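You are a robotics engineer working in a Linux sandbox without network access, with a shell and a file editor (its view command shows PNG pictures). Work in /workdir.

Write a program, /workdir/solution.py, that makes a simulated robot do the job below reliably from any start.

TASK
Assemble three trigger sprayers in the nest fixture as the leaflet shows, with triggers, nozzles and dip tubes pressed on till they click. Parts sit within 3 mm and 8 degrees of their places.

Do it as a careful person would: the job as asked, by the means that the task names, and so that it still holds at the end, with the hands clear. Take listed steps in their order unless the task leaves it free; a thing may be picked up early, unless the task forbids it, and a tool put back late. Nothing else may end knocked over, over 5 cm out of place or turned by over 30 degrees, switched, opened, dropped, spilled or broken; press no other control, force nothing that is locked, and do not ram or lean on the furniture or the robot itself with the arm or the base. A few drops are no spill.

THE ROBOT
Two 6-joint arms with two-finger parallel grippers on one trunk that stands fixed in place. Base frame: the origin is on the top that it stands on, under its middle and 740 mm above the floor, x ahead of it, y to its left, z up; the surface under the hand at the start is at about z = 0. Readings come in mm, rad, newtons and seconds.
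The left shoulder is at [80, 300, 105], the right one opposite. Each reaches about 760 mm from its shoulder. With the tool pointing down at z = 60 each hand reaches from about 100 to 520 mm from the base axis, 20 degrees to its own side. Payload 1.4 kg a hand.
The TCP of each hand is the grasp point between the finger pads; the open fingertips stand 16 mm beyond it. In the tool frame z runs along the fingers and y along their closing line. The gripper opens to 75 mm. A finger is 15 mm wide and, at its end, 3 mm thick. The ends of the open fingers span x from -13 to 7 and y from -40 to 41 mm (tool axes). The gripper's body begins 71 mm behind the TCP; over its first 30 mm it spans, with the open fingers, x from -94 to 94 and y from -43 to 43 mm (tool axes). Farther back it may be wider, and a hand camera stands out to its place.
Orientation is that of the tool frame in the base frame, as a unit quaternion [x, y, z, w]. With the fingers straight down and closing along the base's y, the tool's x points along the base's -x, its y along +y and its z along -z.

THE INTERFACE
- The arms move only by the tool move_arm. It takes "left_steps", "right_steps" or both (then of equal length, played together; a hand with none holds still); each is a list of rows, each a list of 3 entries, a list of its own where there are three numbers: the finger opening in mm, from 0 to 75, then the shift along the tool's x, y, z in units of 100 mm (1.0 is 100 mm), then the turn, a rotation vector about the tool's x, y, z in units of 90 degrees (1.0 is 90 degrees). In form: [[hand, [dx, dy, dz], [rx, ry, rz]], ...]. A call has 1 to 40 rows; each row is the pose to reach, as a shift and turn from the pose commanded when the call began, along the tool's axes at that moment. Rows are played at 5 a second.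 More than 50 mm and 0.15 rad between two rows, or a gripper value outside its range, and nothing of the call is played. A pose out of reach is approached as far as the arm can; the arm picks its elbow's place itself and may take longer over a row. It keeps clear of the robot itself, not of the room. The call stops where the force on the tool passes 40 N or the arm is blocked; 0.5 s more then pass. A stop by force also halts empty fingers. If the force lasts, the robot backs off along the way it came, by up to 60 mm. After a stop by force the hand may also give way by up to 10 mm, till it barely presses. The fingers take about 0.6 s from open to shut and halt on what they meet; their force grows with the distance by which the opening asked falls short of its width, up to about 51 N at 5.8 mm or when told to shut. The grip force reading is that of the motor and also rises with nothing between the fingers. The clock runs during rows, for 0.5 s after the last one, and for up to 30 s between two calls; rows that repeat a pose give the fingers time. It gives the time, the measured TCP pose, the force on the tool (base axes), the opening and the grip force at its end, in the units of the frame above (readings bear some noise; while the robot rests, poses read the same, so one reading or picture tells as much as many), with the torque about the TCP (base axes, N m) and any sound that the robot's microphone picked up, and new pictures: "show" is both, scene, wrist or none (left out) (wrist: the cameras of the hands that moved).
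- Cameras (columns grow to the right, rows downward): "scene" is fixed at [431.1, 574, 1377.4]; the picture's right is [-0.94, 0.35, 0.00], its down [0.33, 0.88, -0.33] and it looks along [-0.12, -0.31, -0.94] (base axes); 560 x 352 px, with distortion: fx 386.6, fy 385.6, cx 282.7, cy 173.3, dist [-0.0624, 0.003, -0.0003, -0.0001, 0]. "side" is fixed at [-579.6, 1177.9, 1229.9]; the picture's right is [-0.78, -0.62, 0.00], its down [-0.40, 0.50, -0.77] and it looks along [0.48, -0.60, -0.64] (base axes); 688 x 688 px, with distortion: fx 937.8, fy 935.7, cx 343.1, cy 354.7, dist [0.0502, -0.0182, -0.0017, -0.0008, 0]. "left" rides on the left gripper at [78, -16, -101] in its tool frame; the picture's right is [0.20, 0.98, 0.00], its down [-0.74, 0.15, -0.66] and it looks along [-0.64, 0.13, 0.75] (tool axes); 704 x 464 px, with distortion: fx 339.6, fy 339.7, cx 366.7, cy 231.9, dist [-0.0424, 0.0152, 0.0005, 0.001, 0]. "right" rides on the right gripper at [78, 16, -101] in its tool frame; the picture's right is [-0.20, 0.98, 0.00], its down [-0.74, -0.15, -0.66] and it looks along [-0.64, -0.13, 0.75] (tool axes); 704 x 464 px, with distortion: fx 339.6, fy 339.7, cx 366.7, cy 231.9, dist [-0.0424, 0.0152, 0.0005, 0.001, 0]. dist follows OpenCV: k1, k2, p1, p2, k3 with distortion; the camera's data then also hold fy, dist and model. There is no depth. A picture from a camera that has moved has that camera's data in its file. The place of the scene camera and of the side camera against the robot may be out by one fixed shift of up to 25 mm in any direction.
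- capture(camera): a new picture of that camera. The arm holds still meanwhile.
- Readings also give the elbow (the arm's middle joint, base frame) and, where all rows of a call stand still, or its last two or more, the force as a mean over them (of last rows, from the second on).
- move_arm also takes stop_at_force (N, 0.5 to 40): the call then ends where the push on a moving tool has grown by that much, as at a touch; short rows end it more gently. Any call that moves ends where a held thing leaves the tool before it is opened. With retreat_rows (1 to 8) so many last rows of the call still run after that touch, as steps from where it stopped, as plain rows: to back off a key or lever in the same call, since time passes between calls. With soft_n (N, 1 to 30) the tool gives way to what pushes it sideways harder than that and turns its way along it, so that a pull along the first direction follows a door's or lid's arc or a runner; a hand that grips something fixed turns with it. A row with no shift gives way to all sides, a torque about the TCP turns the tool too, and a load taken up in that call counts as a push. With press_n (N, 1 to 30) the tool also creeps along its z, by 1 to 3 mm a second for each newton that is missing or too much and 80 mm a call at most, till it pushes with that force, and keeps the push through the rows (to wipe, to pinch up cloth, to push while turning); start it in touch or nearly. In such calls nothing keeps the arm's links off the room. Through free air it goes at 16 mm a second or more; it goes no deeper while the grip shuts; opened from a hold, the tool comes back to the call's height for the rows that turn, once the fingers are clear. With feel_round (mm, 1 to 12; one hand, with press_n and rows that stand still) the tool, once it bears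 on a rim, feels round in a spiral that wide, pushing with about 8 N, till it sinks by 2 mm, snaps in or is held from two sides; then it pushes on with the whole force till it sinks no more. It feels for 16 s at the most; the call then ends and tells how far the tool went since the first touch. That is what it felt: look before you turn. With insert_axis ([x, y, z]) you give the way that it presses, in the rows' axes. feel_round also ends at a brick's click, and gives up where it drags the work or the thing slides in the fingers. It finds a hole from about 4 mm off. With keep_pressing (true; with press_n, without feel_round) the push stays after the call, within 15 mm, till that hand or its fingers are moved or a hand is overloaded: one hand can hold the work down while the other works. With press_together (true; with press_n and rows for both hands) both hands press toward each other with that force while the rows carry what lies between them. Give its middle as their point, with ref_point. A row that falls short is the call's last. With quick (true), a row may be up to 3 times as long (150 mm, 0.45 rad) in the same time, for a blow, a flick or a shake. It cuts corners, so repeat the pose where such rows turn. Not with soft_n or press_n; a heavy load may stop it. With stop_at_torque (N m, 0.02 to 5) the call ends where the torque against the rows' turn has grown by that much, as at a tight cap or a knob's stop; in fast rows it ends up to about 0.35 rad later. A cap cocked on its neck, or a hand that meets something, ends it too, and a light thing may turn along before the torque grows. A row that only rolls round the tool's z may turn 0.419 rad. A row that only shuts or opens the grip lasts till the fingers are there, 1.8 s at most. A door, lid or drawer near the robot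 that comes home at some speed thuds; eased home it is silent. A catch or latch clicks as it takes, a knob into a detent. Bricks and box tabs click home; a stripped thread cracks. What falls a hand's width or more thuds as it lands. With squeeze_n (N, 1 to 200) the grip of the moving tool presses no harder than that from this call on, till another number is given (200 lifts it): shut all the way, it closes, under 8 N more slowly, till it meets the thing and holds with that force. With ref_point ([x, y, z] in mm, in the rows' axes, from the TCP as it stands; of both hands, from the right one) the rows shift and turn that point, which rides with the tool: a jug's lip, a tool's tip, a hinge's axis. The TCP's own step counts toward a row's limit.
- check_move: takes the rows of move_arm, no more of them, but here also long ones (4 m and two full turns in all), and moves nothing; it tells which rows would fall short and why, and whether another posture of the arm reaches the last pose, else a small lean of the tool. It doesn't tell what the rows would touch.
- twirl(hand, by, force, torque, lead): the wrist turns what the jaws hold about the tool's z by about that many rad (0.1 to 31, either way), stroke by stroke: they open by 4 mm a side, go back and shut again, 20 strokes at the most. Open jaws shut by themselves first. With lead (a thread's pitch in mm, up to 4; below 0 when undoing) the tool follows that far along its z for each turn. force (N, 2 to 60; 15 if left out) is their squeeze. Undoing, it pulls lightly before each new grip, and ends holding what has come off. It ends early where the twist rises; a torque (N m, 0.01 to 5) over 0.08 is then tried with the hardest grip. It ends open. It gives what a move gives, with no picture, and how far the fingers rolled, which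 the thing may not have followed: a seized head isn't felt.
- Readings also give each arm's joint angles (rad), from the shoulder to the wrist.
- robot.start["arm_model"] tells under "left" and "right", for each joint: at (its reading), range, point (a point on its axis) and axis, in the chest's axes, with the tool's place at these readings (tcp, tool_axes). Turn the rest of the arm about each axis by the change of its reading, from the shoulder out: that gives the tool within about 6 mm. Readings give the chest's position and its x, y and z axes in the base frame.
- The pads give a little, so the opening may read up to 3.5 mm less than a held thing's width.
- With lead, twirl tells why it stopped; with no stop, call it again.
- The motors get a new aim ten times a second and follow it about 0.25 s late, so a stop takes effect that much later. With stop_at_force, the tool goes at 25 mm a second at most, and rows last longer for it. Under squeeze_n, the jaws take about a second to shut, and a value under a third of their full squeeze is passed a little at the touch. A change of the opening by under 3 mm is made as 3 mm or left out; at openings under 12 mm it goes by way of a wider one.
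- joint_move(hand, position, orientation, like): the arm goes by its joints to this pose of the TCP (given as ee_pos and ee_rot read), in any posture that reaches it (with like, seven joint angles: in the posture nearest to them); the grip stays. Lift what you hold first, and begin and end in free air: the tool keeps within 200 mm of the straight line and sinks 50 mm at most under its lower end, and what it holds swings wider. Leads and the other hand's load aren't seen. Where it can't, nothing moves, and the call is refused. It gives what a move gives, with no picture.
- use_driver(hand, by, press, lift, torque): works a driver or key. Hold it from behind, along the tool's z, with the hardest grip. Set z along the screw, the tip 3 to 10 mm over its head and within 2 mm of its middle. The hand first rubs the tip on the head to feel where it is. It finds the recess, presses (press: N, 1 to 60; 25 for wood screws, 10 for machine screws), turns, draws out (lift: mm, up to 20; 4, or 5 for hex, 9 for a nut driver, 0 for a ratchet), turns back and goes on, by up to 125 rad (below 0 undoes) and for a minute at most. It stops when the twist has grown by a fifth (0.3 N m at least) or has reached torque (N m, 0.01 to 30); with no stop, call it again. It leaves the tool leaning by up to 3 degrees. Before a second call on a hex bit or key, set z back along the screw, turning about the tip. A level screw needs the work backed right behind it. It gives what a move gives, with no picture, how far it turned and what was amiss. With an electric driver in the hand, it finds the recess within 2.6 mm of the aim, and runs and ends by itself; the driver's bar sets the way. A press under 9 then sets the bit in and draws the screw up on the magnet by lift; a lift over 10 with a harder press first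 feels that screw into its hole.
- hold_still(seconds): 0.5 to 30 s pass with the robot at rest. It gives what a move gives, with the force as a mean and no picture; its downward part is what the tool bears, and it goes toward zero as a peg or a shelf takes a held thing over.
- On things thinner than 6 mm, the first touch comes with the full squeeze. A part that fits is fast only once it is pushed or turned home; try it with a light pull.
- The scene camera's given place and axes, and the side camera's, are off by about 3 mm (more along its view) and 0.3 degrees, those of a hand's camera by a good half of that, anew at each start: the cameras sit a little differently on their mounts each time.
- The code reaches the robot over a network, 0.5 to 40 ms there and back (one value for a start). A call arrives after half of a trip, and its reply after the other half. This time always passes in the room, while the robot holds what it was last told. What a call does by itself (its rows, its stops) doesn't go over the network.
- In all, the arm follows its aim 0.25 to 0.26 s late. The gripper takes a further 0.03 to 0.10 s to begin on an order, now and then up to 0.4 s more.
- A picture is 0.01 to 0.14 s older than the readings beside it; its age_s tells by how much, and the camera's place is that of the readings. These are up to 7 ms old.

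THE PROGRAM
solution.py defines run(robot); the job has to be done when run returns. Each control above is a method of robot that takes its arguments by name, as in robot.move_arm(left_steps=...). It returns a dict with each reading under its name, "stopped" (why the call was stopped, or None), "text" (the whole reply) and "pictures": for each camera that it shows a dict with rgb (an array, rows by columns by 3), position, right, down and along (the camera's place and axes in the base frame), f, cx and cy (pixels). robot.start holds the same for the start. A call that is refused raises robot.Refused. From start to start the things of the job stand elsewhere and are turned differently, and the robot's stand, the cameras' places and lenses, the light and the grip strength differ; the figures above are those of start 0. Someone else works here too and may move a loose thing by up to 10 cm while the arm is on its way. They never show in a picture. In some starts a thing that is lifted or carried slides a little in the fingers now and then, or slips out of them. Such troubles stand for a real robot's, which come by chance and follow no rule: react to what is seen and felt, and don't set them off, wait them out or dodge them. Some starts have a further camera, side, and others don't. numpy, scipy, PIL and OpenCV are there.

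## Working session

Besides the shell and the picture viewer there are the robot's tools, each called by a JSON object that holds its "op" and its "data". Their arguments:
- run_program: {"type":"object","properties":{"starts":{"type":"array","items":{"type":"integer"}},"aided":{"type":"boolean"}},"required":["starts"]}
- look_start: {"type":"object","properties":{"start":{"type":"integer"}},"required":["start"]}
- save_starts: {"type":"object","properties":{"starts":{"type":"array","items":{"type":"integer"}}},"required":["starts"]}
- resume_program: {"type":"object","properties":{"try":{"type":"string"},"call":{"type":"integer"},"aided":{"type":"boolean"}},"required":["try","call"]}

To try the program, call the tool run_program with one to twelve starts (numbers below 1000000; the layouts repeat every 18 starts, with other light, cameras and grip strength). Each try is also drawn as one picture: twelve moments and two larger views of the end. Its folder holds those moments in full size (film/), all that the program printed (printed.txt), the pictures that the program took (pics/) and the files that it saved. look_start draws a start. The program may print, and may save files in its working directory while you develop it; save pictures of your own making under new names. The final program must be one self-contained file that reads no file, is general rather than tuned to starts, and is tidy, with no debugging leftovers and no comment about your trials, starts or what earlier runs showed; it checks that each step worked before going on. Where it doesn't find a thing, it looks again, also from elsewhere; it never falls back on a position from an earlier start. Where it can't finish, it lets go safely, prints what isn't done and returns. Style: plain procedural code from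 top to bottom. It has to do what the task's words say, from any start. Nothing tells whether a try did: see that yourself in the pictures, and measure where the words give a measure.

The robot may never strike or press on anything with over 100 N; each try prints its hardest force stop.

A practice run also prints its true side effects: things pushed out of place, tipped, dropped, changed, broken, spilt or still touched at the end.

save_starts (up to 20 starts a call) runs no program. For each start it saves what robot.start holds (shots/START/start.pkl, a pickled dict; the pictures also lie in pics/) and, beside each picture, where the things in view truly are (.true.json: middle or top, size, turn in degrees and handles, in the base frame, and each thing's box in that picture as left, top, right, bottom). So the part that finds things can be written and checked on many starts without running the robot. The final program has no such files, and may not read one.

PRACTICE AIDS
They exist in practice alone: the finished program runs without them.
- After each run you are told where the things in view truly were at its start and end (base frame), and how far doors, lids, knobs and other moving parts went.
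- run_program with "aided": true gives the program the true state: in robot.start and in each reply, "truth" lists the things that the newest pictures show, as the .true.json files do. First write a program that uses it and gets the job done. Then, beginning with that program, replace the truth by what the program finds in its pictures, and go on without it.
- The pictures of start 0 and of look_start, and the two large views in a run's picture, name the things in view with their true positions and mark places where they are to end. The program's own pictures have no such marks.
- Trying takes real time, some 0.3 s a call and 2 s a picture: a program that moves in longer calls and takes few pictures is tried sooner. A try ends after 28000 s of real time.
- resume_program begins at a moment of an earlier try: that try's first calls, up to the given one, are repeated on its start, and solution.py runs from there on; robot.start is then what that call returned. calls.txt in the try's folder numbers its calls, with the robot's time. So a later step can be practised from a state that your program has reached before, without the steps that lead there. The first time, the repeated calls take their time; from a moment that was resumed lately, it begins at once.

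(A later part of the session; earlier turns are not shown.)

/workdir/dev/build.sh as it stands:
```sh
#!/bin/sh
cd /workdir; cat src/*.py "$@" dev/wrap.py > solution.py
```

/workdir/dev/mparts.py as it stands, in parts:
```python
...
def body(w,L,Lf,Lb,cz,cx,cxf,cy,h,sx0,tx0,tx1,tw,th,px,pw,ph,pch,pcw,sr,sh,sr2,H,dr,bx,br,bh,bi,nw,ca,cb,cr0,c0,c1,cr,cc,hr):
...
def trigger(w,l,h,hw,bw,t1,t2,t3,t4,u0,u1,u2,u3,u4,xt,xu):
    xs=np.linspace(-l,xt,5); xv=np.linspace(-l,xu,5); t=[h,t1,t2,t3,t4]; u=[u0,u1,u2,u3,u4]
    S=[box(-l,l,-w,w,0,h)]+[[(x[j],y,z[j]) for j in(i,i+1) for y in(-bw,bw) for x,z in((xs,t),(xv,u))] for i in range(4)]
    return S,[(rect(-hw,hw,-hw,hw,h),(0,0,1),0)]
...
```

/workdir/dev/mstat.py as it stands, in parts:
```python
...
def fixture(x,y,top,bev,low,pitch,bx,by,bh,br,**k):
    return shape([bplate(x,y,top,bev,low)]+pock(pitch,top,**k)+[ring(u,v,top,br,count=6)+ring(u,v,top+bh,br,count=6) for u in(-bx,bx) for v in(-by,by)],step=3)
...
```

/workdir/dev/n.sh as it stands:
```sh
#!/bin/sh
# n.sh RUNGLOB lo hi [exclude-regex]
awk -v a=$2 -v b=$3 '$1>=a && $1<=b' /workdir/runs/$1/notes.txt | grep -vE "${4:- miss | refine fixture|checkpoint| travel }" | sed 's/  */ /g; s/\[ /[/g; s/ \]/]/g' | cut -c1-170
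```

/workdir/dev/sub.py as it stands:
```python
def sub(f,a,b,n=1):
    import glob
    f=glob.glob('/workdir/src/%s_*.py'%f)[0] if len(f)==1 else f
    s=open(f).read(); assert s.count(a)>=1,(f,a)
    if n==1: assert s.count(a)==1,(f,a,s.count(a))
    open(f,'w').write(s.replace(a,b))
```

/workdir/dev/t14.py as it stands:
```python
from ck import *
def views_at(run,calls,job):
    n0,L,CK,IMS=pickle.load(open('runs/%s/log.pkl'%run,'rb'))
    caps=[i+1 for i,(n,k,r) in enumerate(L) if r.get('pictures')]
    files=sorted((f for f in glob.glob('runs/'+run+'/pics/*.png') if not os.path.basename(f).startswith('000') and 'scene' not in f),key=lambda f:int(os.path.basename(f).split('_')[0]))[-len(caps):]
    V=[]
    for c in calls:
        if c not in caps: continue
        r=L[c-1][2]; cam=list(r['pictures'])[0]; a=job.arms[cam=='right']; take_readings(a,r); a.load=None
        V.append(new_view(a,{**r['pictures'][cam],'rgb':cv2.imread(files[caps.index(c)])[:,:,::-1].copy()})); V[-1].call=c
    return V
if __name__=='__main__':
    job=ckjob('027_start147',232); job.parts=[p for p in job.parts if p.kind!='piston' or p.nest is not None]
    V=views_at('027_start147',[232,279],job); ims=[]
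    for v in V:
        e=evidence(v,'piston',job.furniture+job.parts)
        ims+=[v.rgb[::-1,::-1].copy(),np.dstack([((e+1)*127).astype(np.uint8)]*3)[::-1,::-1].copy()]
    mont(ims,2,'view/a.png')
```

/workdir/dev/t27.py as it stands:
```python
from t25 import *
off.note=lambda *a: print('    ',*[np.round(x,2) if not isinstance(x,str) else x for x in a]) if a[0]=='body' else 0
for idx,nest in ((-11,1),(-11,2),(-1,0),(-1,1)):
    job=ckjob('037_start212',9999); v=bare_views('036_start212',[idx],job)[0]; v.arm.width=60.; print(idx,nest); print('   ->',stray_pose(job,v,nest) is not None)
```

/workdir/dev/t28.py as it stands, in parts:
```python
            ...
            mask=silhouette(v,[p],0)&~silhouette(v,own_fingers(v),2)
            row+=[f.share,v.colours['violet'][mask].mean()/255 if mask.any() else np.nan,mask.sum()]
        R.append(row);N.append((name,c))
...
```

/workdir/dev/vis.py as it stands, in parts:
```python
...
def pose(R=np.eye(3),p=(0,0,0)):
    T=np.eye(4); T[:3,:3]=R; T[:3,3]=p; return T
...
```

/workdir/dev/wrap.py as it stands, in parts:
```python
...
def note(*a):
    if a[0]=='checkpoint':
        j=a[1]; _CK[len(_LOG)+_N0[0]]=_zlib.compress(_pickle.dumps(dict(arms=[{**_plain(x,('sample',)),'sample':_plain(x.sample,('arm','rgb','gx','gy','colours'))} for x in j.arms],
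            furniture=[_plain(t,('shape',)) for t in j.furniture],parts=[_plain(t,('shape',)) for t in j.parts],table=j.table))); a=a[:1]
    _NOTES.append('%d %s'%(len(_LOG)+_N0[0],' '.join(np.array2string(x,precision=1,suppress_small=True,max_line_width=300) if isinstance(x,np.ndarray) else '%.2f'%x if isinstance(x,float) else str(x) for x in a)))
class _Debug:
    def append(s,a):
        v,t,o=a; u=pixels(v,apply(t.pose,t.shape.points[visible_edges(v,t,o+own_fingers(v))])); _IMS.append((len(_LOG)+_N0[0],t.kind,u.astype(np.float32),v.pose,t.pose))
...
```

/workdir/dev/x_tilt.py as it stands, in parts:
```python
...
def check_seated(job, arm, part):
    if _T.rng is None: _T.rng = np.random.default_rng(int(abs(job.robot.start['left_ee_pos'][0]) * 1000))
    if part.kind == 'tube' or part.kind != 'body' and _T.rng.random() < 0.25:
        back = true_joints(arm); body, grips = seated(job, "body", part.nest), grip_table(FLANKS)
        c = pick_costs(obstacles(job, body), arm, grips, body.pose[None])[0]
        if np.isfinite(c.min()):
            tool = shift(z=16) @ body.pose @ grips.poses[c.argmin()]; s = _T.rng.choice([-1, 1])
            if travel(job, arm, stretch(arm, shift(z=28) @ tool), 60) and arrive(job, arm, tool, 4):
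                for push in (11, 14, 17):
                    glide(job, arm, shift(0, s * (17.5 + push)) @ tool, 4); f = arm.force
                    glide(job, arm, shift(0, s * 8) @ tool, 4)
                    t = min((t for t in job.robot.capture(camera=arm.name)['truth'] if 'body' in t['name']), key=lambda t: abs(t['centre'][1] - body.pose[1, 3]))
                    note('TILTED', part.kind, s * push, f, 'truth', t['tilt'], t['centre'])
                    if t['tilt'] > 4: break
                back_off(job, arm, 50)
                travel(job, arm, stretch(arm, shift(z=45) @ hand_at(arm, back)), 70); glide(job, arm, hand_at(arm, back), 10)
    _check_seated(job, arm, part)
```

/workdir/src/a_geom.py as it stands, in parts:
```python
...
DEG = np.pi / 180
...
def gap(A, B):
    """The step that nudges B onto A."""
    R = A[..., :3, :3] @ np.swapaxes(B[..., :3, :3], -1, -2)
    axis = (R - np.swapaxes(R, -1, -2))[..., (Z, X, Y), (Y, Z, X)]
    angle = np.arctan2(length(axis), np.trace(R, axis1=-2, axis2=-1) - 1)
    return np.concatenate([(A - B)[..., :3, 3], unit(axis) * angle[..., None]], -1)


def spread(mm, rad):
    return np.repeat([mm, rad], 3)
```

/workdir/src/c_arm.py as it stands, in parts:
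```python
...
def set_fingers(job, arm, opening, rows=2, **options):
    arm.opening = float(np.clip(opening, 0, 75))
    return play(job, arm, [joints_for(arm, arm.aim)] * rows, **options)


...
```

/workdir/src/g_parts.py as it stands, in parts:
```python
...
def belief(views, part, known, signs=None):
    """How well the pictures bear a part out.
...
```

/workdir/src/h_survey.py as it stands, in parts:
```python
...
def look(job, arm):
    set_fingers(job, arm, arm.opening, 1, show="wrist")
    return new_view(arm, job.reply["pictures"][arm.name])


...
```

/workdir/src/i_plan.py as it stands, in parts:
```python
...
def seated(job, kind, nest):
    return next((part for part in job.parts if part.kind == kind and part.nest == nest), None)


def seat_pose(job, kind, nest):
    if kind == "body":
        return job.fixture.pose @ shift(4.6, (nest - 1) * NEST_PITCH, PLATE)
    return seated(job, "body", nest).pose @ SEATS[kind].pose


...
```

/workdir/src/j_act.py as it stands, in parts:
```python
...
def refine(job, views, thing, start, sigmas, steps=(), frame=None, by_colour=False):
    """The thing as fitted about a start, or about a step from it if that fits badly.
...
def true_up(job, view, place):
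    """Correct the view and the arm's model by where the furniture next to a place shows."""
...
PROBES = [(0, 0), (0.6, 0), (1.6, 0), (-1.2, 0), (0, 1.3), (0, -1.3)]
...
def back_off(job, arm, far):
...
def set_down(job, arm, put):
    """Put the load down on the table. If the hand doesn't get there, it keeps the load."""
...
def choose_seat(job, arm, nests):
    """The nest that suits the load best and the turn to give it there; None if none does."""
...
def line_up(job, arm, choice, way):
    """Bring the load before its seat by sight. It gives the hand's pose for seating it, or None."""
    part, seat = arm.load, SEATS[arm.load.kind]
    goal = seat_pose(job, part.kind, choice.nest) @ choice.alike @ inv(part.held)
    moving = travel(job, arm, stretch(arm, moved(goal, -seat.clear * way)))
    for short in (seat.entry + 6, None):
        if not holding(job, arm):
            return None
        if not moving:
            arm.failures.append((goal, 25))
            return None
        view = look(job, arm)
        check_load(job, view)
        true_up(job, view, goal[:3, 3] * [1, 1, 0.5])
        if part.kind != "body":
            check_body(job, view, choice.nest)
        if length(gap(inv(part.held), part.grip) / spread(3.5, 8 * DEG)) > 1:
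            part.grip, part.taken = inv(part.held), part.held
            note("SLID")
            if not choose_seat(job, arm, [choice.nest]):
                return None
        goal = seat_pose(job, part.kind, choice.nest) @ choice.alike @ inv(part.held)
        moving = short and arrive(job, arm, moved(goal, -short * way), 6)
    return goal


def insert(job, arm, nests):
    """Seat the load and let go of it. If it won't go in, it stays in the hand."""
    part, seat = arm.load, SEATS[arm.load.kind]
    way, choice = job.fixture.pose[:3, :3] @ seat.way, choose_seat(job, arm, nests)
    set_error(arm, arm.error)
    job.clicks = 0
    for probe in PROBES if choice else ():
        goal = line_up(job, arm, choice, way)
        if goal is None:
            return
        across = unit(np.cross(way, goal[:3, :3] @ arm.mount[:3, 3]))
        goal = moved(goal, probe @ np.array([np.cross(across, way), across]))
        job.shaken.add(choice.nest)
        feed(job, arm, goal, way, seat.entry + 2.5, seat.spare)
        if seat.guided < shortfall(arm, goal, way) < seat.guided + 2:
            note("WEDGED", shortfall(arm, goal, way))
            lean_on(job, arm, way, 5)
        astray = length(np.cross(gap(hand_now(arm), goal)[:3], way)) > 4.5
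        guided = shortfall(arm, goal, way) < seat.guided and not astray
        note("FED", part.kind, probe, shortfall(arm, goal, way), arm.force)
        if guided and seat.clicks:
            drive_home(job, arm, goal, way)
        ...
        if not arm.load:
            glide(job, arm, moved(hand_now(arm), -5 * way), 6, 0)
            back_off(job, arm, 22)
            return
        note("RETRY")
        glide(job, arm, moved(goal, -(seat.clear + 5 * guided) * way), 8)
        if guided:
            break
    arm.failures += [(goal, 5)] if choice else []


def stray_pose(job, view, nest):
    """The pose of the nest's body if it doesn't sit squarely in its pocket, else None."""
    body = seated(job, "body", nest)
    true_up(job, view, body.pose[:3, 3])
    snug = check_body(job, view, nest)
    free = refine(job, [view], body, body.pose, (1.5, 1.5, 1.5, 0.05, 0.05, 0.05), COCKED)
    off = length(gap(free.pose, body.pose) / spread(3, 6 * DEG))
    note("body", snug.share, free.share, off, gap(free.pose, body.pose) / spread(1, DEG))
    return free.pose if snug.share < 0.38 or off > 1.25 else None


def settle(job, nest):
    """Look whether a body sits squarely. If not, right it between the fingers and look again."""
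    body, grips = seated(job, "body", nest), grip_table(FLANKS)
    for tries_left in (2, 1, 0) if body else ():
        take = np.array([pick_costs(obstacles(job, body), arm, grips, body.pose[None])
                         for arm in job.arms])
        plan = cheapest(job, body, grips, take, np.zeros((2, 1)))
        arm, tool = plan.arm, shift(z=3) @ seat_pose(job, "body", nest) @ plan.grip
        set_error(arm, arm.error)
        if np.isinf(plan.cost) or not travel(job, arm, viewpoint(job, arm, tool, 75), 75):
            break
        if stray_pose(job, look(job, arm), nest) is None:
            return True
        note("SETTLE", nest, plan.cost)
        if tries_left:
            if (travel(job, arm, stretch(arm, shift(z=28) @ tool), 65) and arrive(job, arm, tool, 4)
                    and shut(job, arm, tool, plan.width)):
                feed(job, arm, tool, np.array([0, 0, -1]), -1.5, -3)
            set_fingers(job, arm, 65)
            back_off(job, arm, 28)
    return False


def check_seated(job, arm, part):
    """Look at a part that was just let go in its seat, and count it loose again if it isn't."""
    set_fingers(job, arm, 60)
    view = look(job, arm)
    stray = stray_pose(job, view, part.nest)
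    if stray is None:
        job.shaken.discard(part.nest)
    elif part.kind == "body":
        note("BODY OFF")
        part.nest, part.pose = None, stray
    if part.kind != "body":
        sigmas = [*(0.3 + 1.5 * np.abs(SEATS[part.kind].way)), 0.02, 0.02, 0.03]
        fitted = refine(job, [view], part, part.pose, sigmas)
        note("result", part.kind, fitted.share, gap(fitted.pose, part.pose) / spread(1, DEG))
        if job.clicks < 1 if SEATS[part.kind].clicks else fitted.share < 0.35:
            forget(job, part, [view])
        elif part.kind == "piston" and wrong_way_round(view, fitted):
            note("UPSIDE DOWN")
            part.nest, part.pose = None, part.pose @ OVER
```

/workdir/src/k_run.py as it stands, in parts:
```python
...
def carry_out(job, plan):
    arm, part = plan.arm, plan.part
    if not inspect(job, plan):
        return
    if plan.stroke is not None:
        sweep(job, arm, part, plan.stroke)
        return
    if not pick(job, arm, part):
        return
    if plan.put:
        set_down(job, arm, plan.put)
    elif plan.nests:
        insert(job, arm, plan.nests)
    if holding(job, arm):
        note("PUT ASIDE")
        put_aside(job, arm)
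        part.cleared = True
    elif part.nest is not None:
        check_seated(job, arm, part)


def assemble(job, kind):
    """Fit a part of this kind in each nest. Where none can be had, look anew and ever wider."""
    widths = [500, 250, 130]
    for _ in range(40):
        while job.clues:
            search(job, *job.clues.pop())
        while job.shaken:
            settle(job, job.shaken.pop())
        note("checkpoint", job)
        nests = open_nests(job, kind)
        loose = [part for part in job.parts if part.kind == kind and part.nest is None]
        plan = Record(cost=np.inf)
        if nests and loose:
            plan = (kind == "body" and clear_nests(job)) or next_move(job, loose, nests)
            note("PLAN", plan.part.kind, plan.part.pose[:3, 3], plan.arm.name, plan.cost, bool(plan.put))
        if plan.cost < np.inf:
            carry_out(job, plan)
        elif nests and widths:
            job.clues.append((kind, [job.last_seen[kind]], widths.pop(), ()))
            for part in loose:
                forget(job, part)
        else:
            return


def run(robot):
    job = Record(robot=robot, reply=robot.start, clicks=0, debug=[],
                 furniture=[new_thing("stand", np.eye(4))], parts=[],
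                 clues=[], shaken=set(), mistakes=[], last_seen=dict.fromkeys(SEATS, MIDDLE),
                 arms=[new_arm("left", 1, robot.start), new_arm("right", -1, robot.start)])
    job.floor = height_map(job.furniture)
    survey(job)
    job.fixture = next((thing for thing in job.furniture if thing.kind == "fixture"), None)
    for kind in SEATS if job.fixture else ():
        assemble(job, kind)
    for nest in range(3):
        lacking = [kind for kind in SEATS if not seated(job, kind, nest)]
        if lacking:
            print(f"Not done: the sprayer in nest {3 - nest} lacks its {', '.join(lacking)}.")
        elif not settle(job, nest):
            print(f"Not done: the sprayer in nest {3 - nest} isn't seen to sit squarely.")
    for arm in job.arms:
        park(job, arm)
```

```bash
cd /workdir && sed -i "s/row+=\[f.share,v.colours\['violet'\]\[mask\].mean()\/255 if mask.any() else np.nan,mask.sum()\]/row+=[f.share,v.colours['violet'][mask].mean()\/255 if mask.any() else np.nan,belief([v],f,others)]/" dev/t28.py && time OMP_NUM_THREADS=1 python3 dev/t28.py
```

```text
[[0.   0.44 0.48 0.11 0.01 0.35 0.7  0.18 0.48 0.79 0.37]
 [0.   0.46 0.49 0.15 0.02 0.45 0.71 0.27 0.53 0.79 0.38]
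 [0.   0.5  0.52 0.18 0.07 0.52 0.72 0.34 0.6  0.81 0.52]
 [0.   0.62 0.65 0.38 0.41 0.72 0.95 0.6  0.7  0.88 0.64]
 [1.   0.69 0.72 0.72 0.95 0.82 0.97 0.78 0.84 0.91 0.74]
 [1.   0.74 0.74 0.83 1.22 0.86 0.98 0.83 0.86 0.93 0.78]]
('037_start212', 283) [13.    0.26  0.55  2.48  0.84  0.22  0.46 -1.09   nan   nan   nan]
('037_start212', 285) [13.    0.34  0.45  2.04  3.92  0.22  0.47 -1.09   nan   nan   nan]
('038_start220', 583) [13.    0.22  0.47  2.52  0.54  0.08  0.42 -1.27  0.09  0.27 -0.71]
('038_start220', 585) [13.    0.4   0.53  2.16  3.54  0.21  0.55 -1.12  0.16  0.54 -0.84]
('038_start221', 513) [14.    0.31  0.37  1.02  3.58  0.18  0.46 -1.25  0.24  0.47 -0.76]
('038_start221', 515) [14.    0.45  0.42  0.73  3.85  0.18  0.46 -1.15  0.22  0.44 -0.72]
('038_start221', 695) [14.    0.43  0.51  0.91  3.47  0.16  0.29 -1.1   0.14  0.36 -0.51]
('038_start221', 763) [14.    0.5   0.37  0.95  4.17  0.28  0.44 -0.95  0.15  0.36 -1.04]
('038_start223', 695) [12.    0.31  0.37  1.53  2.84  0.22  0.49 -0.68  0.11  0.42 -0.46]
('038_start223', 697) [12.    0.26  0.49  2.08  0.49  0.15  0.49 -1.26  0.2   0.43 -0.55]
('038_start223', 768) [12.    0.38  0.46  1.29  2.82  0.19  0.49 -0.71  0.23  0.44 -0.24]
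('038_start223', 770) [12.    0.32  0.28  0.9   3.56  0.1   0.58 -1.17  0.14  0.49 -0.4 ]
real	1m3.090s
user	0m59.790s
sys	0m1.144s
```

```bash
cd /workdir/dev && cat > p.py <<'EOF'
from sub import sub
sub('j','''    body = seated(job, "body", nest)
    true_up(job, view, body.pose[:3, 3])
''','''    body, trigger = seated(job, "body", nest), seated(job, "trigger", nest)
    true_up(job, view, body.pose[:3, 3])
''')
sub('j','''    note("body", snug.share, free.share, off, gap(free.pose, body.pose) / spread(1, DEG))
    return free.pose if snug.share < 0.38 or off > 1.25 else None
''','''    aside = abs(gap(snug.pose, seat_pose(job, "body", nest))[Y])
    note("body", snug.share, free.share, off, aside)
    square = snug.share > 0.38 and off < 1.25 and aside < 2.1
    if square and trigger:
        fitted = refine(job, [view], trigger, trigger.pose, (0.7, 0.7, 0.5, 0.02, 0.02, 0.03))
        others = job.furniture + [part for part in job.parts if part is not trigger]
        note("top", belief([view], fitted, others))
        square = belief([view], fitted, others) > -0.25
    return None if square else free.pose
'''.replace('square','upright'))
sub('j','''    """Look whether a body sits squarely. If not, right it between the fingers and look again."""
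''','''    """Look at a nest's body and, if need be, right it between the fingers.

    It gives the view in which the body sits squarely, or None.
    """
''')
sub('j','''        if stray_pose(job, look(job, arm), nest) is None:
            return True
''','''        view = look(job, arm)
        if stray_pose(job, view, nest) is None:
            return view
''')
sub('j','''            set_fingers(job, arm, 65)
            back_off(job, arm, 28)
    return False
''','''            set_fingers(job, arm, 65)
            back_off(job, arm, 28)
    return None
''')
sub('j','''    if stray is None:
        job.shaken.discard(part.nest)
    elif part.kind == "body":
        note("BODY OFF")
        part.nest, part.pose = None, stray
''','''    if stray is not None and part.kind == "body":
        note("BODY OFF")
        part.nest, part.pose = None, stray
    elif stray is not None:
        view = settle(job, part.nest) or view
''')
sub('j','''        job.shaken.add(choice.nest)
''','')
sub('j','''def insert(job, arm, nests):''','''def insert(job, arm, choice):''')
sub('j','''    way, choice = job.fixture.pose[:3, :3] @ seat.way, choose_seat(job, arm, nests)
''','''    way = job.fixture.pose[:3, :3] @ seat.way
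''')
sub('j','''    for probe in PROBES if choice else ():''','''    for probe in PROBES:''')
sub('j','''    arm.failures += [(goal, 5)] if choice else []
''','''    arm.failures.append((goal, 5))
''')
sub('k','''        while job.shaken:
            settle(job, job.shaken.pop())
''','')
sub('k','''shaken=set(), ''','')
sub('k','''    if plan.put:
        set_down(job, arm, plan.put)
    elif plan.nests:
        insert(job, arm, plan.nests)
''','''    choice = plan.nests and not plan.put and choose_seat(job, arm, plan.nests)
    if choice:
        insert(job, arm, choice)
    elif plan.put:
        set_down(job, arm, plan.put)
''')
sub('k','''        part.cleared = True
''','''        part.cleared = True
        if choice:
            settle(job, choice.nest)
''')
EOF
python3 p.py; sed -i 's/for push in (11, 14, 17)/for push in (14, 17, 19, 16)/' x_tilt.py; cd ..; dev/build.sh dev/x_tilt.py; sed -n '/^def stray_pose/,/^def check_seated/p' src/j_act.py | head -22; OMP_NUM_THREADS=1 python3 dev/t27.py
```

```text
def stray_pose(job, view, nest):
    """The pose of the nest's body if it doesn't sit squarely in its pocket, else None."""
    body, trigger = seated(job, "body", nest), seated(job, "trigger", nest)
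    true_up(job, view, body.pose[:3, 3])
    snug = check_body(job, view, nest)
    free = refine(job, [view], body, body.pose, (1.5, 1.5, 1.5, 0.05, 0.05, 0.05), COCKED)
    off = length(gap(free.pose, body.pose) / spread(3, 6 * DEG))
    aside = abs(gap(snug.pose, seat_pose(job, "body", nest))[Y])
    note("body", snug.share, free.share, off, aside)
    upright = snug.share > 0.38 and off < 1.25 and aside < 2.1
    if upright and trigger:
        fitted = refine(job, [view], trigger, trigger.pose, (0.7, 0.7, 0.5, 0.02, 0.02, 0.03))
        others = job.furniture + [part for part in job.parts if part is not trigger]
        note("top", belief([view], fitted, others))
        upright = belief([view], fitted, others) > -0.25
    return None if upright else free.pose


def settle(job, nest):
    """Look at a nest's body and, if need be, right it between the fingers.

    It gives the view in which the body sits squarely, or None.
-11 1
     body 0.19 0.41 2.55 0.63
   -> True
-11 2
     body 0.63 0.57 0.56 0.09
   -> False
-1 0
     body 0.51 0.49 0.2 0.81
   -> False
-1 1
     body 0.34 0.52 2.64 1.53
   -> True
```

{"op": "run_program", "data": {"starts": [224,225,226,227,228,229], "aided": true}}

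```text
start 224: the program ran to its end; ended at 1198 s after 736 calls; force stops 0; side effects: none; picture: runs/039_start224/film.png
truly, at the start (base frame, mm): sprayer body middle [153.0, 113.0, 15.0], turned -154.0 degrees; pump piston middle [445.0, -137.0, 10.0], turned 95.0 degrees; sprayer body middle [310.0, 178.0, 32.0], turned 4.0 degrees; pump piston middle [234.0, 59.0, 10.0], turned 164.0 degrees; sprayer body middle [224.0, 182.0, 35.0], turned -115.0 degrees; pump piston middle [293.0, 15.0, 10.0], turned 90.0 degrees; blue trigger middle [233.0, -30.0, 7.0], turned 60.0 degrees; blue nozzle middle [36.0, -88.0, 8.0], turned -179.0 degrees; dip tube middle [235.0, 384.0, 20.0], turned -90.0 degrees; blue trigger middle [208.0, 108.0, 7.0], turned 125.0 degrees; blue nozzle middle [404.0, -114.0, 8.0], turned -156.0 degrees; dip tube middle [235.0, 336.0, 20.0], turned -90.0 degrees; blue trigger middle [304.0, -163.0, 15.0], turned -147.0 degrees; blue nozzle middle [281.0, 89.0, 8.0], turned 72.0 degrees; dip tube middle [235.0, 288.0, 20.0], turned -90.0 degrees; leaflet middle [585.0, 158.0, 133.0], turned -85.0 degrees
truly, at the end (base frame, mm): sprayer body middle [371.0, 100.0, 51.0], turned -90.0 degrees; pump piston middle [366.0, 16.0, 61.0], turned 90.0 degrees; sprayer body middle [371.0, 15.0, 51.0], turned -90.0 degrees; pump piston middle [366.0, 100.0, 61.0], turned -120.0 degrees; sprayer body middle [371.0, 185.0, 51.0], turned -90.0 degrees; pump piston middle [366.0, 185.0, 61.0], turned 162.0 degrees; blue trigger middle [369.0, 15.0, 76.0], turned -89.0 degrees; blue nozzle middle [384.0, 100.0, 84.0], turned 179.0 degrees; dip tube middle [293.0, 185.0, 45.0], turned -90.0 degrees; blue trigger middle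 [369.0, 185.0, 76.0], turned -90.0 degrees; blue nozzle middle [384.0, 15.0, 84.0], turned -179.0 degrees; dip tube middle [294.0, 15.0, 45.0], turned -90.0 degrees; blue trigger middle [369.0, 100.0, 76.0], turned -90.0 degrees; blue nozzle middle [384.0, 185.0, 84.0], turned 89.0 degrees; dip tube middle [293.0, 100.0, 45.0], turned -90.0 degrees
VERDICT OK ['0.56', '0.54', '0.52']
calls 735 pics 159 cpu 87 MB 334 TILTED:239,297,300,568,571,574,577,635,638,714,717,720,723 SETTLE:246,307,645 FORGET:454,670 STOP:453,669

start 225: the program ran to its end; ended at 1287 s after 788 calls; force stops 0; side effects: none; picture: runs/039_start225/film.png
truly, at the start (base frame, mm): sprayer body middle [299.0, 554.0, 35.0], turned 2.0 degrees; pump piston middle [361.0, -269.0, 10.0], turned 33.0 degrees; sprayer body middle [220.0, 507.0, 32.0], turned 2.0 degrees; pump piston middle [451.0, -26.0, 10.0], turned 174.0 degrees; sprayer body middle [299.0, 175.0, 35.0], turned 112.0 degrees; pump piston middle [472.0, -103.0, 10.0], turned 174.0 degrees; blue trigger middle [261.0, -250.0, 8.0], turned 157.0 degrees; blue nozzle middle [374.0, -143.0, 16.0], turned -153.0 degrees; dip tube middle [285.0, 434.0, 20.0], turned -90.0 degrees; blue trigger middle [155.0, 120.0, 7.0], turned 101.0 degrees; blue nozzle middle [281.0, 80.0, 8.0], turned -120.0 degrees; dip tube middle [285.0, 386.0, 20.0], turned -90.0 degrees; blue trigger middle [514.0, -267.0, 7.0], turned -32.0 degrees; blue nozzle middle [435.0, -108.0, 9.0], turned 76.0 degrees; dip tube middle [285.0, 338.0, 20.0], turned -90.0 degrees; leaflet middle [620.0, 123.0, 133.0], turned -83.0 degrees
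truly, at the end (base frame, mm): sprayer body middle [421.0, 235.0, 51.0], turned -90.0 degrees; pump piston middle [417.0, 65.0, 61.0], turned 29.0 degrees; sprayer body middle [421.0, 150.0, 51.0], turned -90.0 degrees; pump piston middle [416.0, 235.0, 61.0], turned -150.0 degrees; sprayer body middle [421.0, 65.0, 51.0], turned -90.0 degrees; pump piston middle [416.0, 150.0, 61.0], turned -159.0 degrees; blue trigger middle [419.0, 65.0, 76.0], turned -90.0 degrees; blue nozzle middle [434.0, 65.0, 84.0], turned -179.0 degrees; blue trigger middle [419.0, 234.0, 76.0], turned -89.0 degrees; blue nozzle middle [434.0, 235.0, 84.0], turned -90.0 degrees; dip tube middle [343.0, 150.0, 45.0], turned -90.0 degrees; blue trigger middle [419.0, 151.0, 76.0], turned -90.0 degrees; blue nozzle middle [434.0, 151.0, 84.0], turned 89.0 degrees; dip tube middle [344.0, 235.0, 45.0], turned -90.0 degrees
VERDICT OK ['0.49', '0.50', '0.51']
calls 787 pics 169 cpu 109 MB 325 TILTED:487,490,493,496,621,624,627,630,689,692,695,698,758,761 SETTLE:504,768

start 226: the program ran to its end; ended at 1307 s after 785 calls; force stops 0; side effects: none; picture: runs/039_start226/film.png
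truly, at the start (base frame, mm): sprayer body middle [592.0, 396.0, 35.0], turned -75.0 degrees; sprayer body middle [288.0, 564.0, 32.0], turned -177.0 degrees; sprayer body middle [205.0, 30.0, 35.0], turned 131.0 degrees; pump piston middle [293.0, -327.0, 10.0], turned 67.0 degrees; blue trigger middle [220.0, -264.0, 8.0], turned 116.0 degrees; blue nozzle middle [487.0, -122.0, 8.0], turned -7.0 degrees; dip tube middle [285.0, 384.0, 20.0], turned -90.0 degrees; blue trigger middle [308.0, 113.0, 7.0], turned -130.0 degrees; blue nozzle middle [490.0, -86.0, 8.0], turned 94.0 degrees; dip tube middle [285.0, 336.0, 20.0], turned -90.0 degrees; blue trigger middle [501.0, -232.0, 7.0], turned -88.0 degrees; blue nozzle middle [182.0, -176.0, 8.0], turned -89.0 degrees; dip tube middle [285.0, 288.0, 20.0], turned -90.0 degrees; leaflet middle [645.0, 59.0, 133.0], turned -96.0 degrees
truly, at the end (base frame, mm): sprayer body middle [421.0, 185.0, 51.0], turned -90.0 degrees; pump piston middle [417.0, 15.0, 61.0], turned -58.0 degrees; sprayer body middle [422.0, 15.0, 51.0], turned -90.0 degrees; sprayer body middle [421.0, 100.0, 51.0], turned -90.0 degrees; pump piston middle [416.0, 101.0, 61.0], turned 90.0 degrees; blue trigger middle [420.0, 14.0, 76.0], turned -90.0 degrees; blue nozzle middle [434.0, 100.0, 84.0], turned 89.0 degrees; dip tube middle [343.0, 100.0, 45.0], turned -90.0 degrees; blue trigger middle [419.0, 100.0, 76.0], turned -90.0 degrees; blue nozzle middle [435.0, 14.0, 84.0], turned 91.0 degrees; dip tube middle [343.0, 185.0, 45.0], turned -90.0 degrees; blue trigger middle [419.0, 185.0, 76.0], turned -90.0 degrees; blue nozzle middle [434.0, 185.0, 84.0], turned -1.0 degrees; dip tube middle [344.0, 15.0, 45.0], turned -90.0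 degrees
VERDICT OK ['0.50', '0.48', '0.50']
calls 784 pics 167 cpu 106 MB 324 TILTED:207,210,213,216,279,282,285,288,329,332,335,338,611,685,758 SETTLE:618,692,765 FORGET:127,527 FAILED:465

start 227: the program ran to its end; ended at 1185 s after 739 calls; force stops 0; side effects: none; picture: runs/039_start227/film.png
truly, at the start (base frame, mm): sprayer body middle [303.0, 562.0, 35.0], turned 12.0 degrees; pump piston middle [295.0, 153.0, 10.0], turned 142.0 degrees; sprayer body middle [323.0, 301.0, 35.0], turned 129.0 degrees; pump piston middle [467.0, -67.0, 10.0], turned 84.0 degrees; sprayer body middle [299.0, 102.0, 35.0], turned 88.0 degrees; pump piston middle [159.0, 235.0, 10.0], turned -82.0 degrees; blue trigger middle [98.0, 85.0, 7.0], turned -97.0 degrees; blue nozzle middle [160.0, 31.0, 8.0], turned -129.0 degrees; dip tube middle [285.0, 484.0, 20.0], turned -90.0 degrees; blue trigger middle [336.0, -259.0, 7.0], turned -140.0 degrees; blue nozzle middle [358.0, 97.0, 8.0], turned 156.0 degrees; dip tube middle [285.0, 436.0, 20.0], turned -90.0 degrees; blue trigger middle [204.0, -203.0, 7.0], turned -31.0 degrees; blue nozzle middle [223.0, 99.0, 8.0], turned -172.0 degrees; dip tube middle [285.0, 388.0, 20.0], turned -90.0 degrees; leaflet middle [639.0, 146.0, 133.0], turned -97.0 degrees
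truly, at the end (base frame, mm): sprayer body middle [421.0, 284.0, 51.0], turned -90.0 degrees; pump piston middle [416.0, 285.0, 61.0], turned -180.0 degrees; sprayer body middle [421.0, 115.0, 51.0], turned -90.0 degrees; pump piston middle [417.0, 201.0, 61.0], turned 127.0 degrees; sprayer body middle [422.0, 200.0, 51.0], turned -90.0 degrees; pump piston middle [416.0, 116.0, 61.0], turned 101.0 degrees; blue trigger middle [419.0, 285.0, 76.0], turned -90.0 degrees; blue nozzle middle [434.0, 285.0, 84.0], turned -90.0 degrees; dip tube middle [343.0, 115.0, 45.0], turned -90.0 degrees; blue trigger middle [419.0, 115.0, 76.0], turned -90.0 degrees; blue nozzle middle [434.0, 115.0, 84.0], turned 179.0 degrees; dip tube middle [344.0, 201.0, 45.0], turned -91.0 degrees; blue trigger middle [420.0, 201.0, 76.0], turned -91.0 degrees; blue nozzle middle [435.0, 200.0, 84.0], turned -91.0 degrees; dip tube middle [343.0, 284.0, 45.0], turned -90.0 degrees
VERDICT OK ['0.49', '0.48', '0.60']
calls 738 pics 159 cpu 81 MB 328 TILTED:292,295,298,569,572,575,578,638,641,644,717,720,723,726 SETTLE:305,651

start 228: the program ran to its end; ended at 1450 s after 879 calls; force stops 0; side effects: none; picture: runs/039_start228/film.png
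truly, at the start (base frame, mm): sprayer body middle [348.0, 92.0, 35.0], turned 144.0 degrees; pump piston middle [272.0, -71.0, 10.0], turned -100.0 degrees; sprayer body middle [254.0, 153.0, 35.0], turned -48.0 degrees; pump piston middle [446.0, -218.0, 10.0], turned -151.0 degrees; sprayer body middle [291.0, 443.0, 35.0], turned 178.0 degrees; pump piston middle [527.0, -291.0, 10.0], turned 144.0 degrees; blue trigger middle [223.0, -252.0, 7.0], turned -13.0 degrees; blue nozzle middle [329.0, -68.0, 8.0], turned 137.0 degrees; dip tube middle [285.0, 334.0, 20.0], turned -90.0 degrees; blue trigger middle [172.0, 127.0, 7.0], turned -148.0 degrees; blue nozzle middle [260.0, 80.0, 8.0], turned -143.0 degrees; dip tube middle [285.0, 286.0, 20.0], turned -90.0 degrees; blue trigger middle [308.0, -360.0, 7.0], turned -97.0 degrees; blue nozzle middle [289.0, 33.0, 8.0], turned -100.0 degrees; dip tube middle [285.0, 238.0, 20.0], turned -90.0 degrees; leaflet middle [618.0, 9.0, 133.0], turned -87.0 degrees
truly, at the end (base frame, mm): sprayer body middle [421.0, 50.0, 51.0], turned -90.0 degrees; pump piston middle [416.0, 135.0, 61.0], turned -34.0 degrees; sprayer body middle [421.0, 136.0, 51.0], turned -90.0 degrees; pump piston middle [416.0, 49.0, 61.0], turned -29.0 degrees; sprayer body middle [421.0, -35.0, 51.0], turned -90.0 degrees; pump piston middle [416.0, -36.0, 61.0], turned 143.0 degrees; blue trigger middle [419.0, 50.0, 76.0], turned -90.0 degrees; blue nozzle middle [434.0, 50.0, 84.0], turned 179.0 degrees; dip tube middle [344.0, 50.0, 45.0], turned -90.0 degrees; blue trigger middle [419.0, 136.0, 76.0], turned -90.0 degrees; blue nozzle middle [434.0, 136.0, 84.0], turned -91.0 degrees; dip tube middle [343.0, 136.0, 45.0],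 turned -90.0 degrees; blue trigger middle [419.0, -36.0, 76.0], turned -90.0 degrees; blue nozzle middle [434.0, -35.0, 84.0], turned -179.0 degrees; dip tube middle [344.0, -36.0, 45.0], turned -90.0 degrees
VERDICT OK ['0.54', '0.54', '0.52']
calls 878 pics 187 cpu 138 MB 336 TILTED:364,367,370,428,431,434,437,707,710,713,716,777,850 SETTLE:377,784,858 FORGET:118,134,265 RETRY:235,683 FLIPPED:292 WEDGED:682 STOP:117,133,264

start 229: the program ran to its end; ended at 1199 s after 746 calls; force stops 0; side effects: none; picture: runs/039_start229/film.png
truly, at the start (base frame, mm): sprayer body middle [312.0, 564.0, 35.0], turned -164.0 degrees; pump piston middle [343.0, 64.0, 10.0], turned -75.0 degrees; sprayer body middle [213.0, 151.0, 35.0], turned 13.0 degrees; pump piston middle [484.0, -48.0, 10.0], turned 55.0 degrees; sprayer body middle [561.0, 390.0, 35.0], turned 19.0 degrees; pump piston middle [102.0, -41.0, 10.0], turned -107.0 degrees; blue trigger middle [329.0, -322.0, 7.0], turned -1.0 degrees; blue nozzle middle [236.0, 234.0, 8.0], turned -150.0 degrees; dip tube middle [285.0, 434.0, 20.0], turned -90.0 degrees; blue trigger middle [167.0, -68.0, 7.0], turned -52.0 degrees; blue nozzle middle [122.0, 71.0, 8.0], turned 1.0 degrees; dip tube middle [285.0, 386.0, 20.0], turned -90.0 degrees; blue trigger middle [296.0, 98.0, 7.0], turned -14.0 degrees; blue nozzle middle [509.0, -118.0, 8.0], turned 13.0 degrees; dip tube middle [285.0, 338.0, 20.0], turned -90.0 degrees; leaflet middle [631.0, 124.0, 133.0], turned -87.0 degrees
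truly, at the end (base frame, mm): sprayer body middle [421.0, 235.0, 51.0], turned -90.0 degrees; pump piston middle [416.0, 234.0, 61.0], turned -30.0 degrees; sprayer body middle [421.0, 65.0, 51.0], turned -90.0 degrees; pump piston middle [416.0, 150.0, 61.0], turned 86.0 degrees; sprayer body middle [421.0, 150.0, 51.0], turned -90.0 degrees; pump piston middle [416.0, 65.0, 61.0], turned 0.0 degrees; blue trigger middle [419.0, 65.0, 76.0], turned -90.0 degrees; blue nozzle middle [434.0, 150.0, 84.0], turned 179.0 degrees; dip tube middle [343.0, 65.0, 45.0], turned -90.0 degrees; blue trigger middle [419.0, 235.0, 76.0], turned -91.0 degrees; blue nozzle middle [434.0, 235.0, 84.0], turned 89.0 degrees; dip tube middle [343.0, 151.0, 45.0], turned -90.0 degrees; blue trigger middle [419.0, 151.0, 76.0], turned -91.0 degrees; blue nozzle middle [434.0, 65.0, 84.0], turned 89.0 degrees; dip tube middle [343.0, 235.0, 45.0], turned -90.0 degrees
VERDICT OK ['0.51', '0.53', '0.54']
calls 745 pics 163 cpu 74 MB 326 TILTED:433,436,439,442,509,512,515,518,588,591,594,597,656,659,662,665,724,727,730,733 RETRY:565 WEDGED:564
```

```bash
cd /workdir; for s in 224 225 226 227 228 229; do echo "$s tilted: $(grep TILTED runs/039_start$s/notes.txt | grep -vE 'truth [01] ' | awk '{printf "%s:%s ",$1,$3}') settled: $(grep SETTLE runs/039_start$s/notes.txt | awk '{printf "%s ",$1}')"; done; cat runs/039_*/notes.txt | grep -E "^[0-9]+ top " | awk '{print $3}' | sort -n | head -5 | xargs; dev/n.sh 039_start226 452 470 'miss|travel|belief' | cut -c1-140; python3 dev/final.py; cp solution.py dev/final_v3.py.txt; md5sum solution.py; wc -l solution.py; grep -n "note(\|debug" solution.py | head
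```

```text
224 tilted: 239:piston 300:trigger 638:tube  settled: 246 307 645 
225 tilted: 496:nozzle 761:tube  settled: 504 768 
226 tilted: 611:tube 685:tube 758:tube  settled: 618 692 765 
227 tilted: 298:trigger 644:tube  settled: 305 651 
228 tilted: 370:piston 777:tube 850:tube  settled: 377 784 858 
229 tilted:  settled: 
-0.67 0.12 0.28 0.31 0.31
452 ease [1.6 -1.3 4.6] 1
457 refine fixture 0.86 633.25 [-0.1 0.6 0.5 0. 0. 0.]
457 refine body 0.63 280.94 [0.7 -0.8 -0. -0.2 -0.1 -0.1]
457 refine body 0.62 306.49 [0.5 -0.1 0.2 -0.4 -1. -0.]
457 body 0.63 0.62 0.26 0.76
457 refine trigger 0.74 114.89 [-0.3 0.5 -0.1 -0. -0.3 0.9]
457 top 0.49
457 refine trigger 0.75 114.82 [-0.1 0.5 -0.3 -0.3 -0.3 0.9]
457 result trigger 0.75 [-0.1 0.5 -0.3 -0.3 -0.3 0.9]
457 checkpoint
457 checkpoint
457 PLAN nozzle [181.1 -174.3 0.3] right 3.50 False
460 refine parts tray 0.81 605.65 [-0.8 -0.3 0.1 -0.1 0.1 -0.]
460 refine nozzle 0.83 95.54 [0.3 0.2 0. 0. 0.1 -0.]
464 refine nozzle 0.15 115.75 [0.3 0.3 0.5 0. 0. 0.3]
464 no grip 0.15 41.70 17
465 FAILED PICK True
466 checkpoint
466 PLAN nozzle [489.9 -84.7 0.1] right 3.51 False
468 refine fixture 0.87 116.00 [-1.3 0.3 -0.6 0.1 0.3 -0.1]
468 refine nozzle 0.79 98.09 [0.4 0.2 0. 0. 0.1 1.2]
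2451 lines; too long: []
unused [] twice {'LEANS'}
74e850d7118633e5ecaf668fea5296bf  solution.py
2450 solution.py
```

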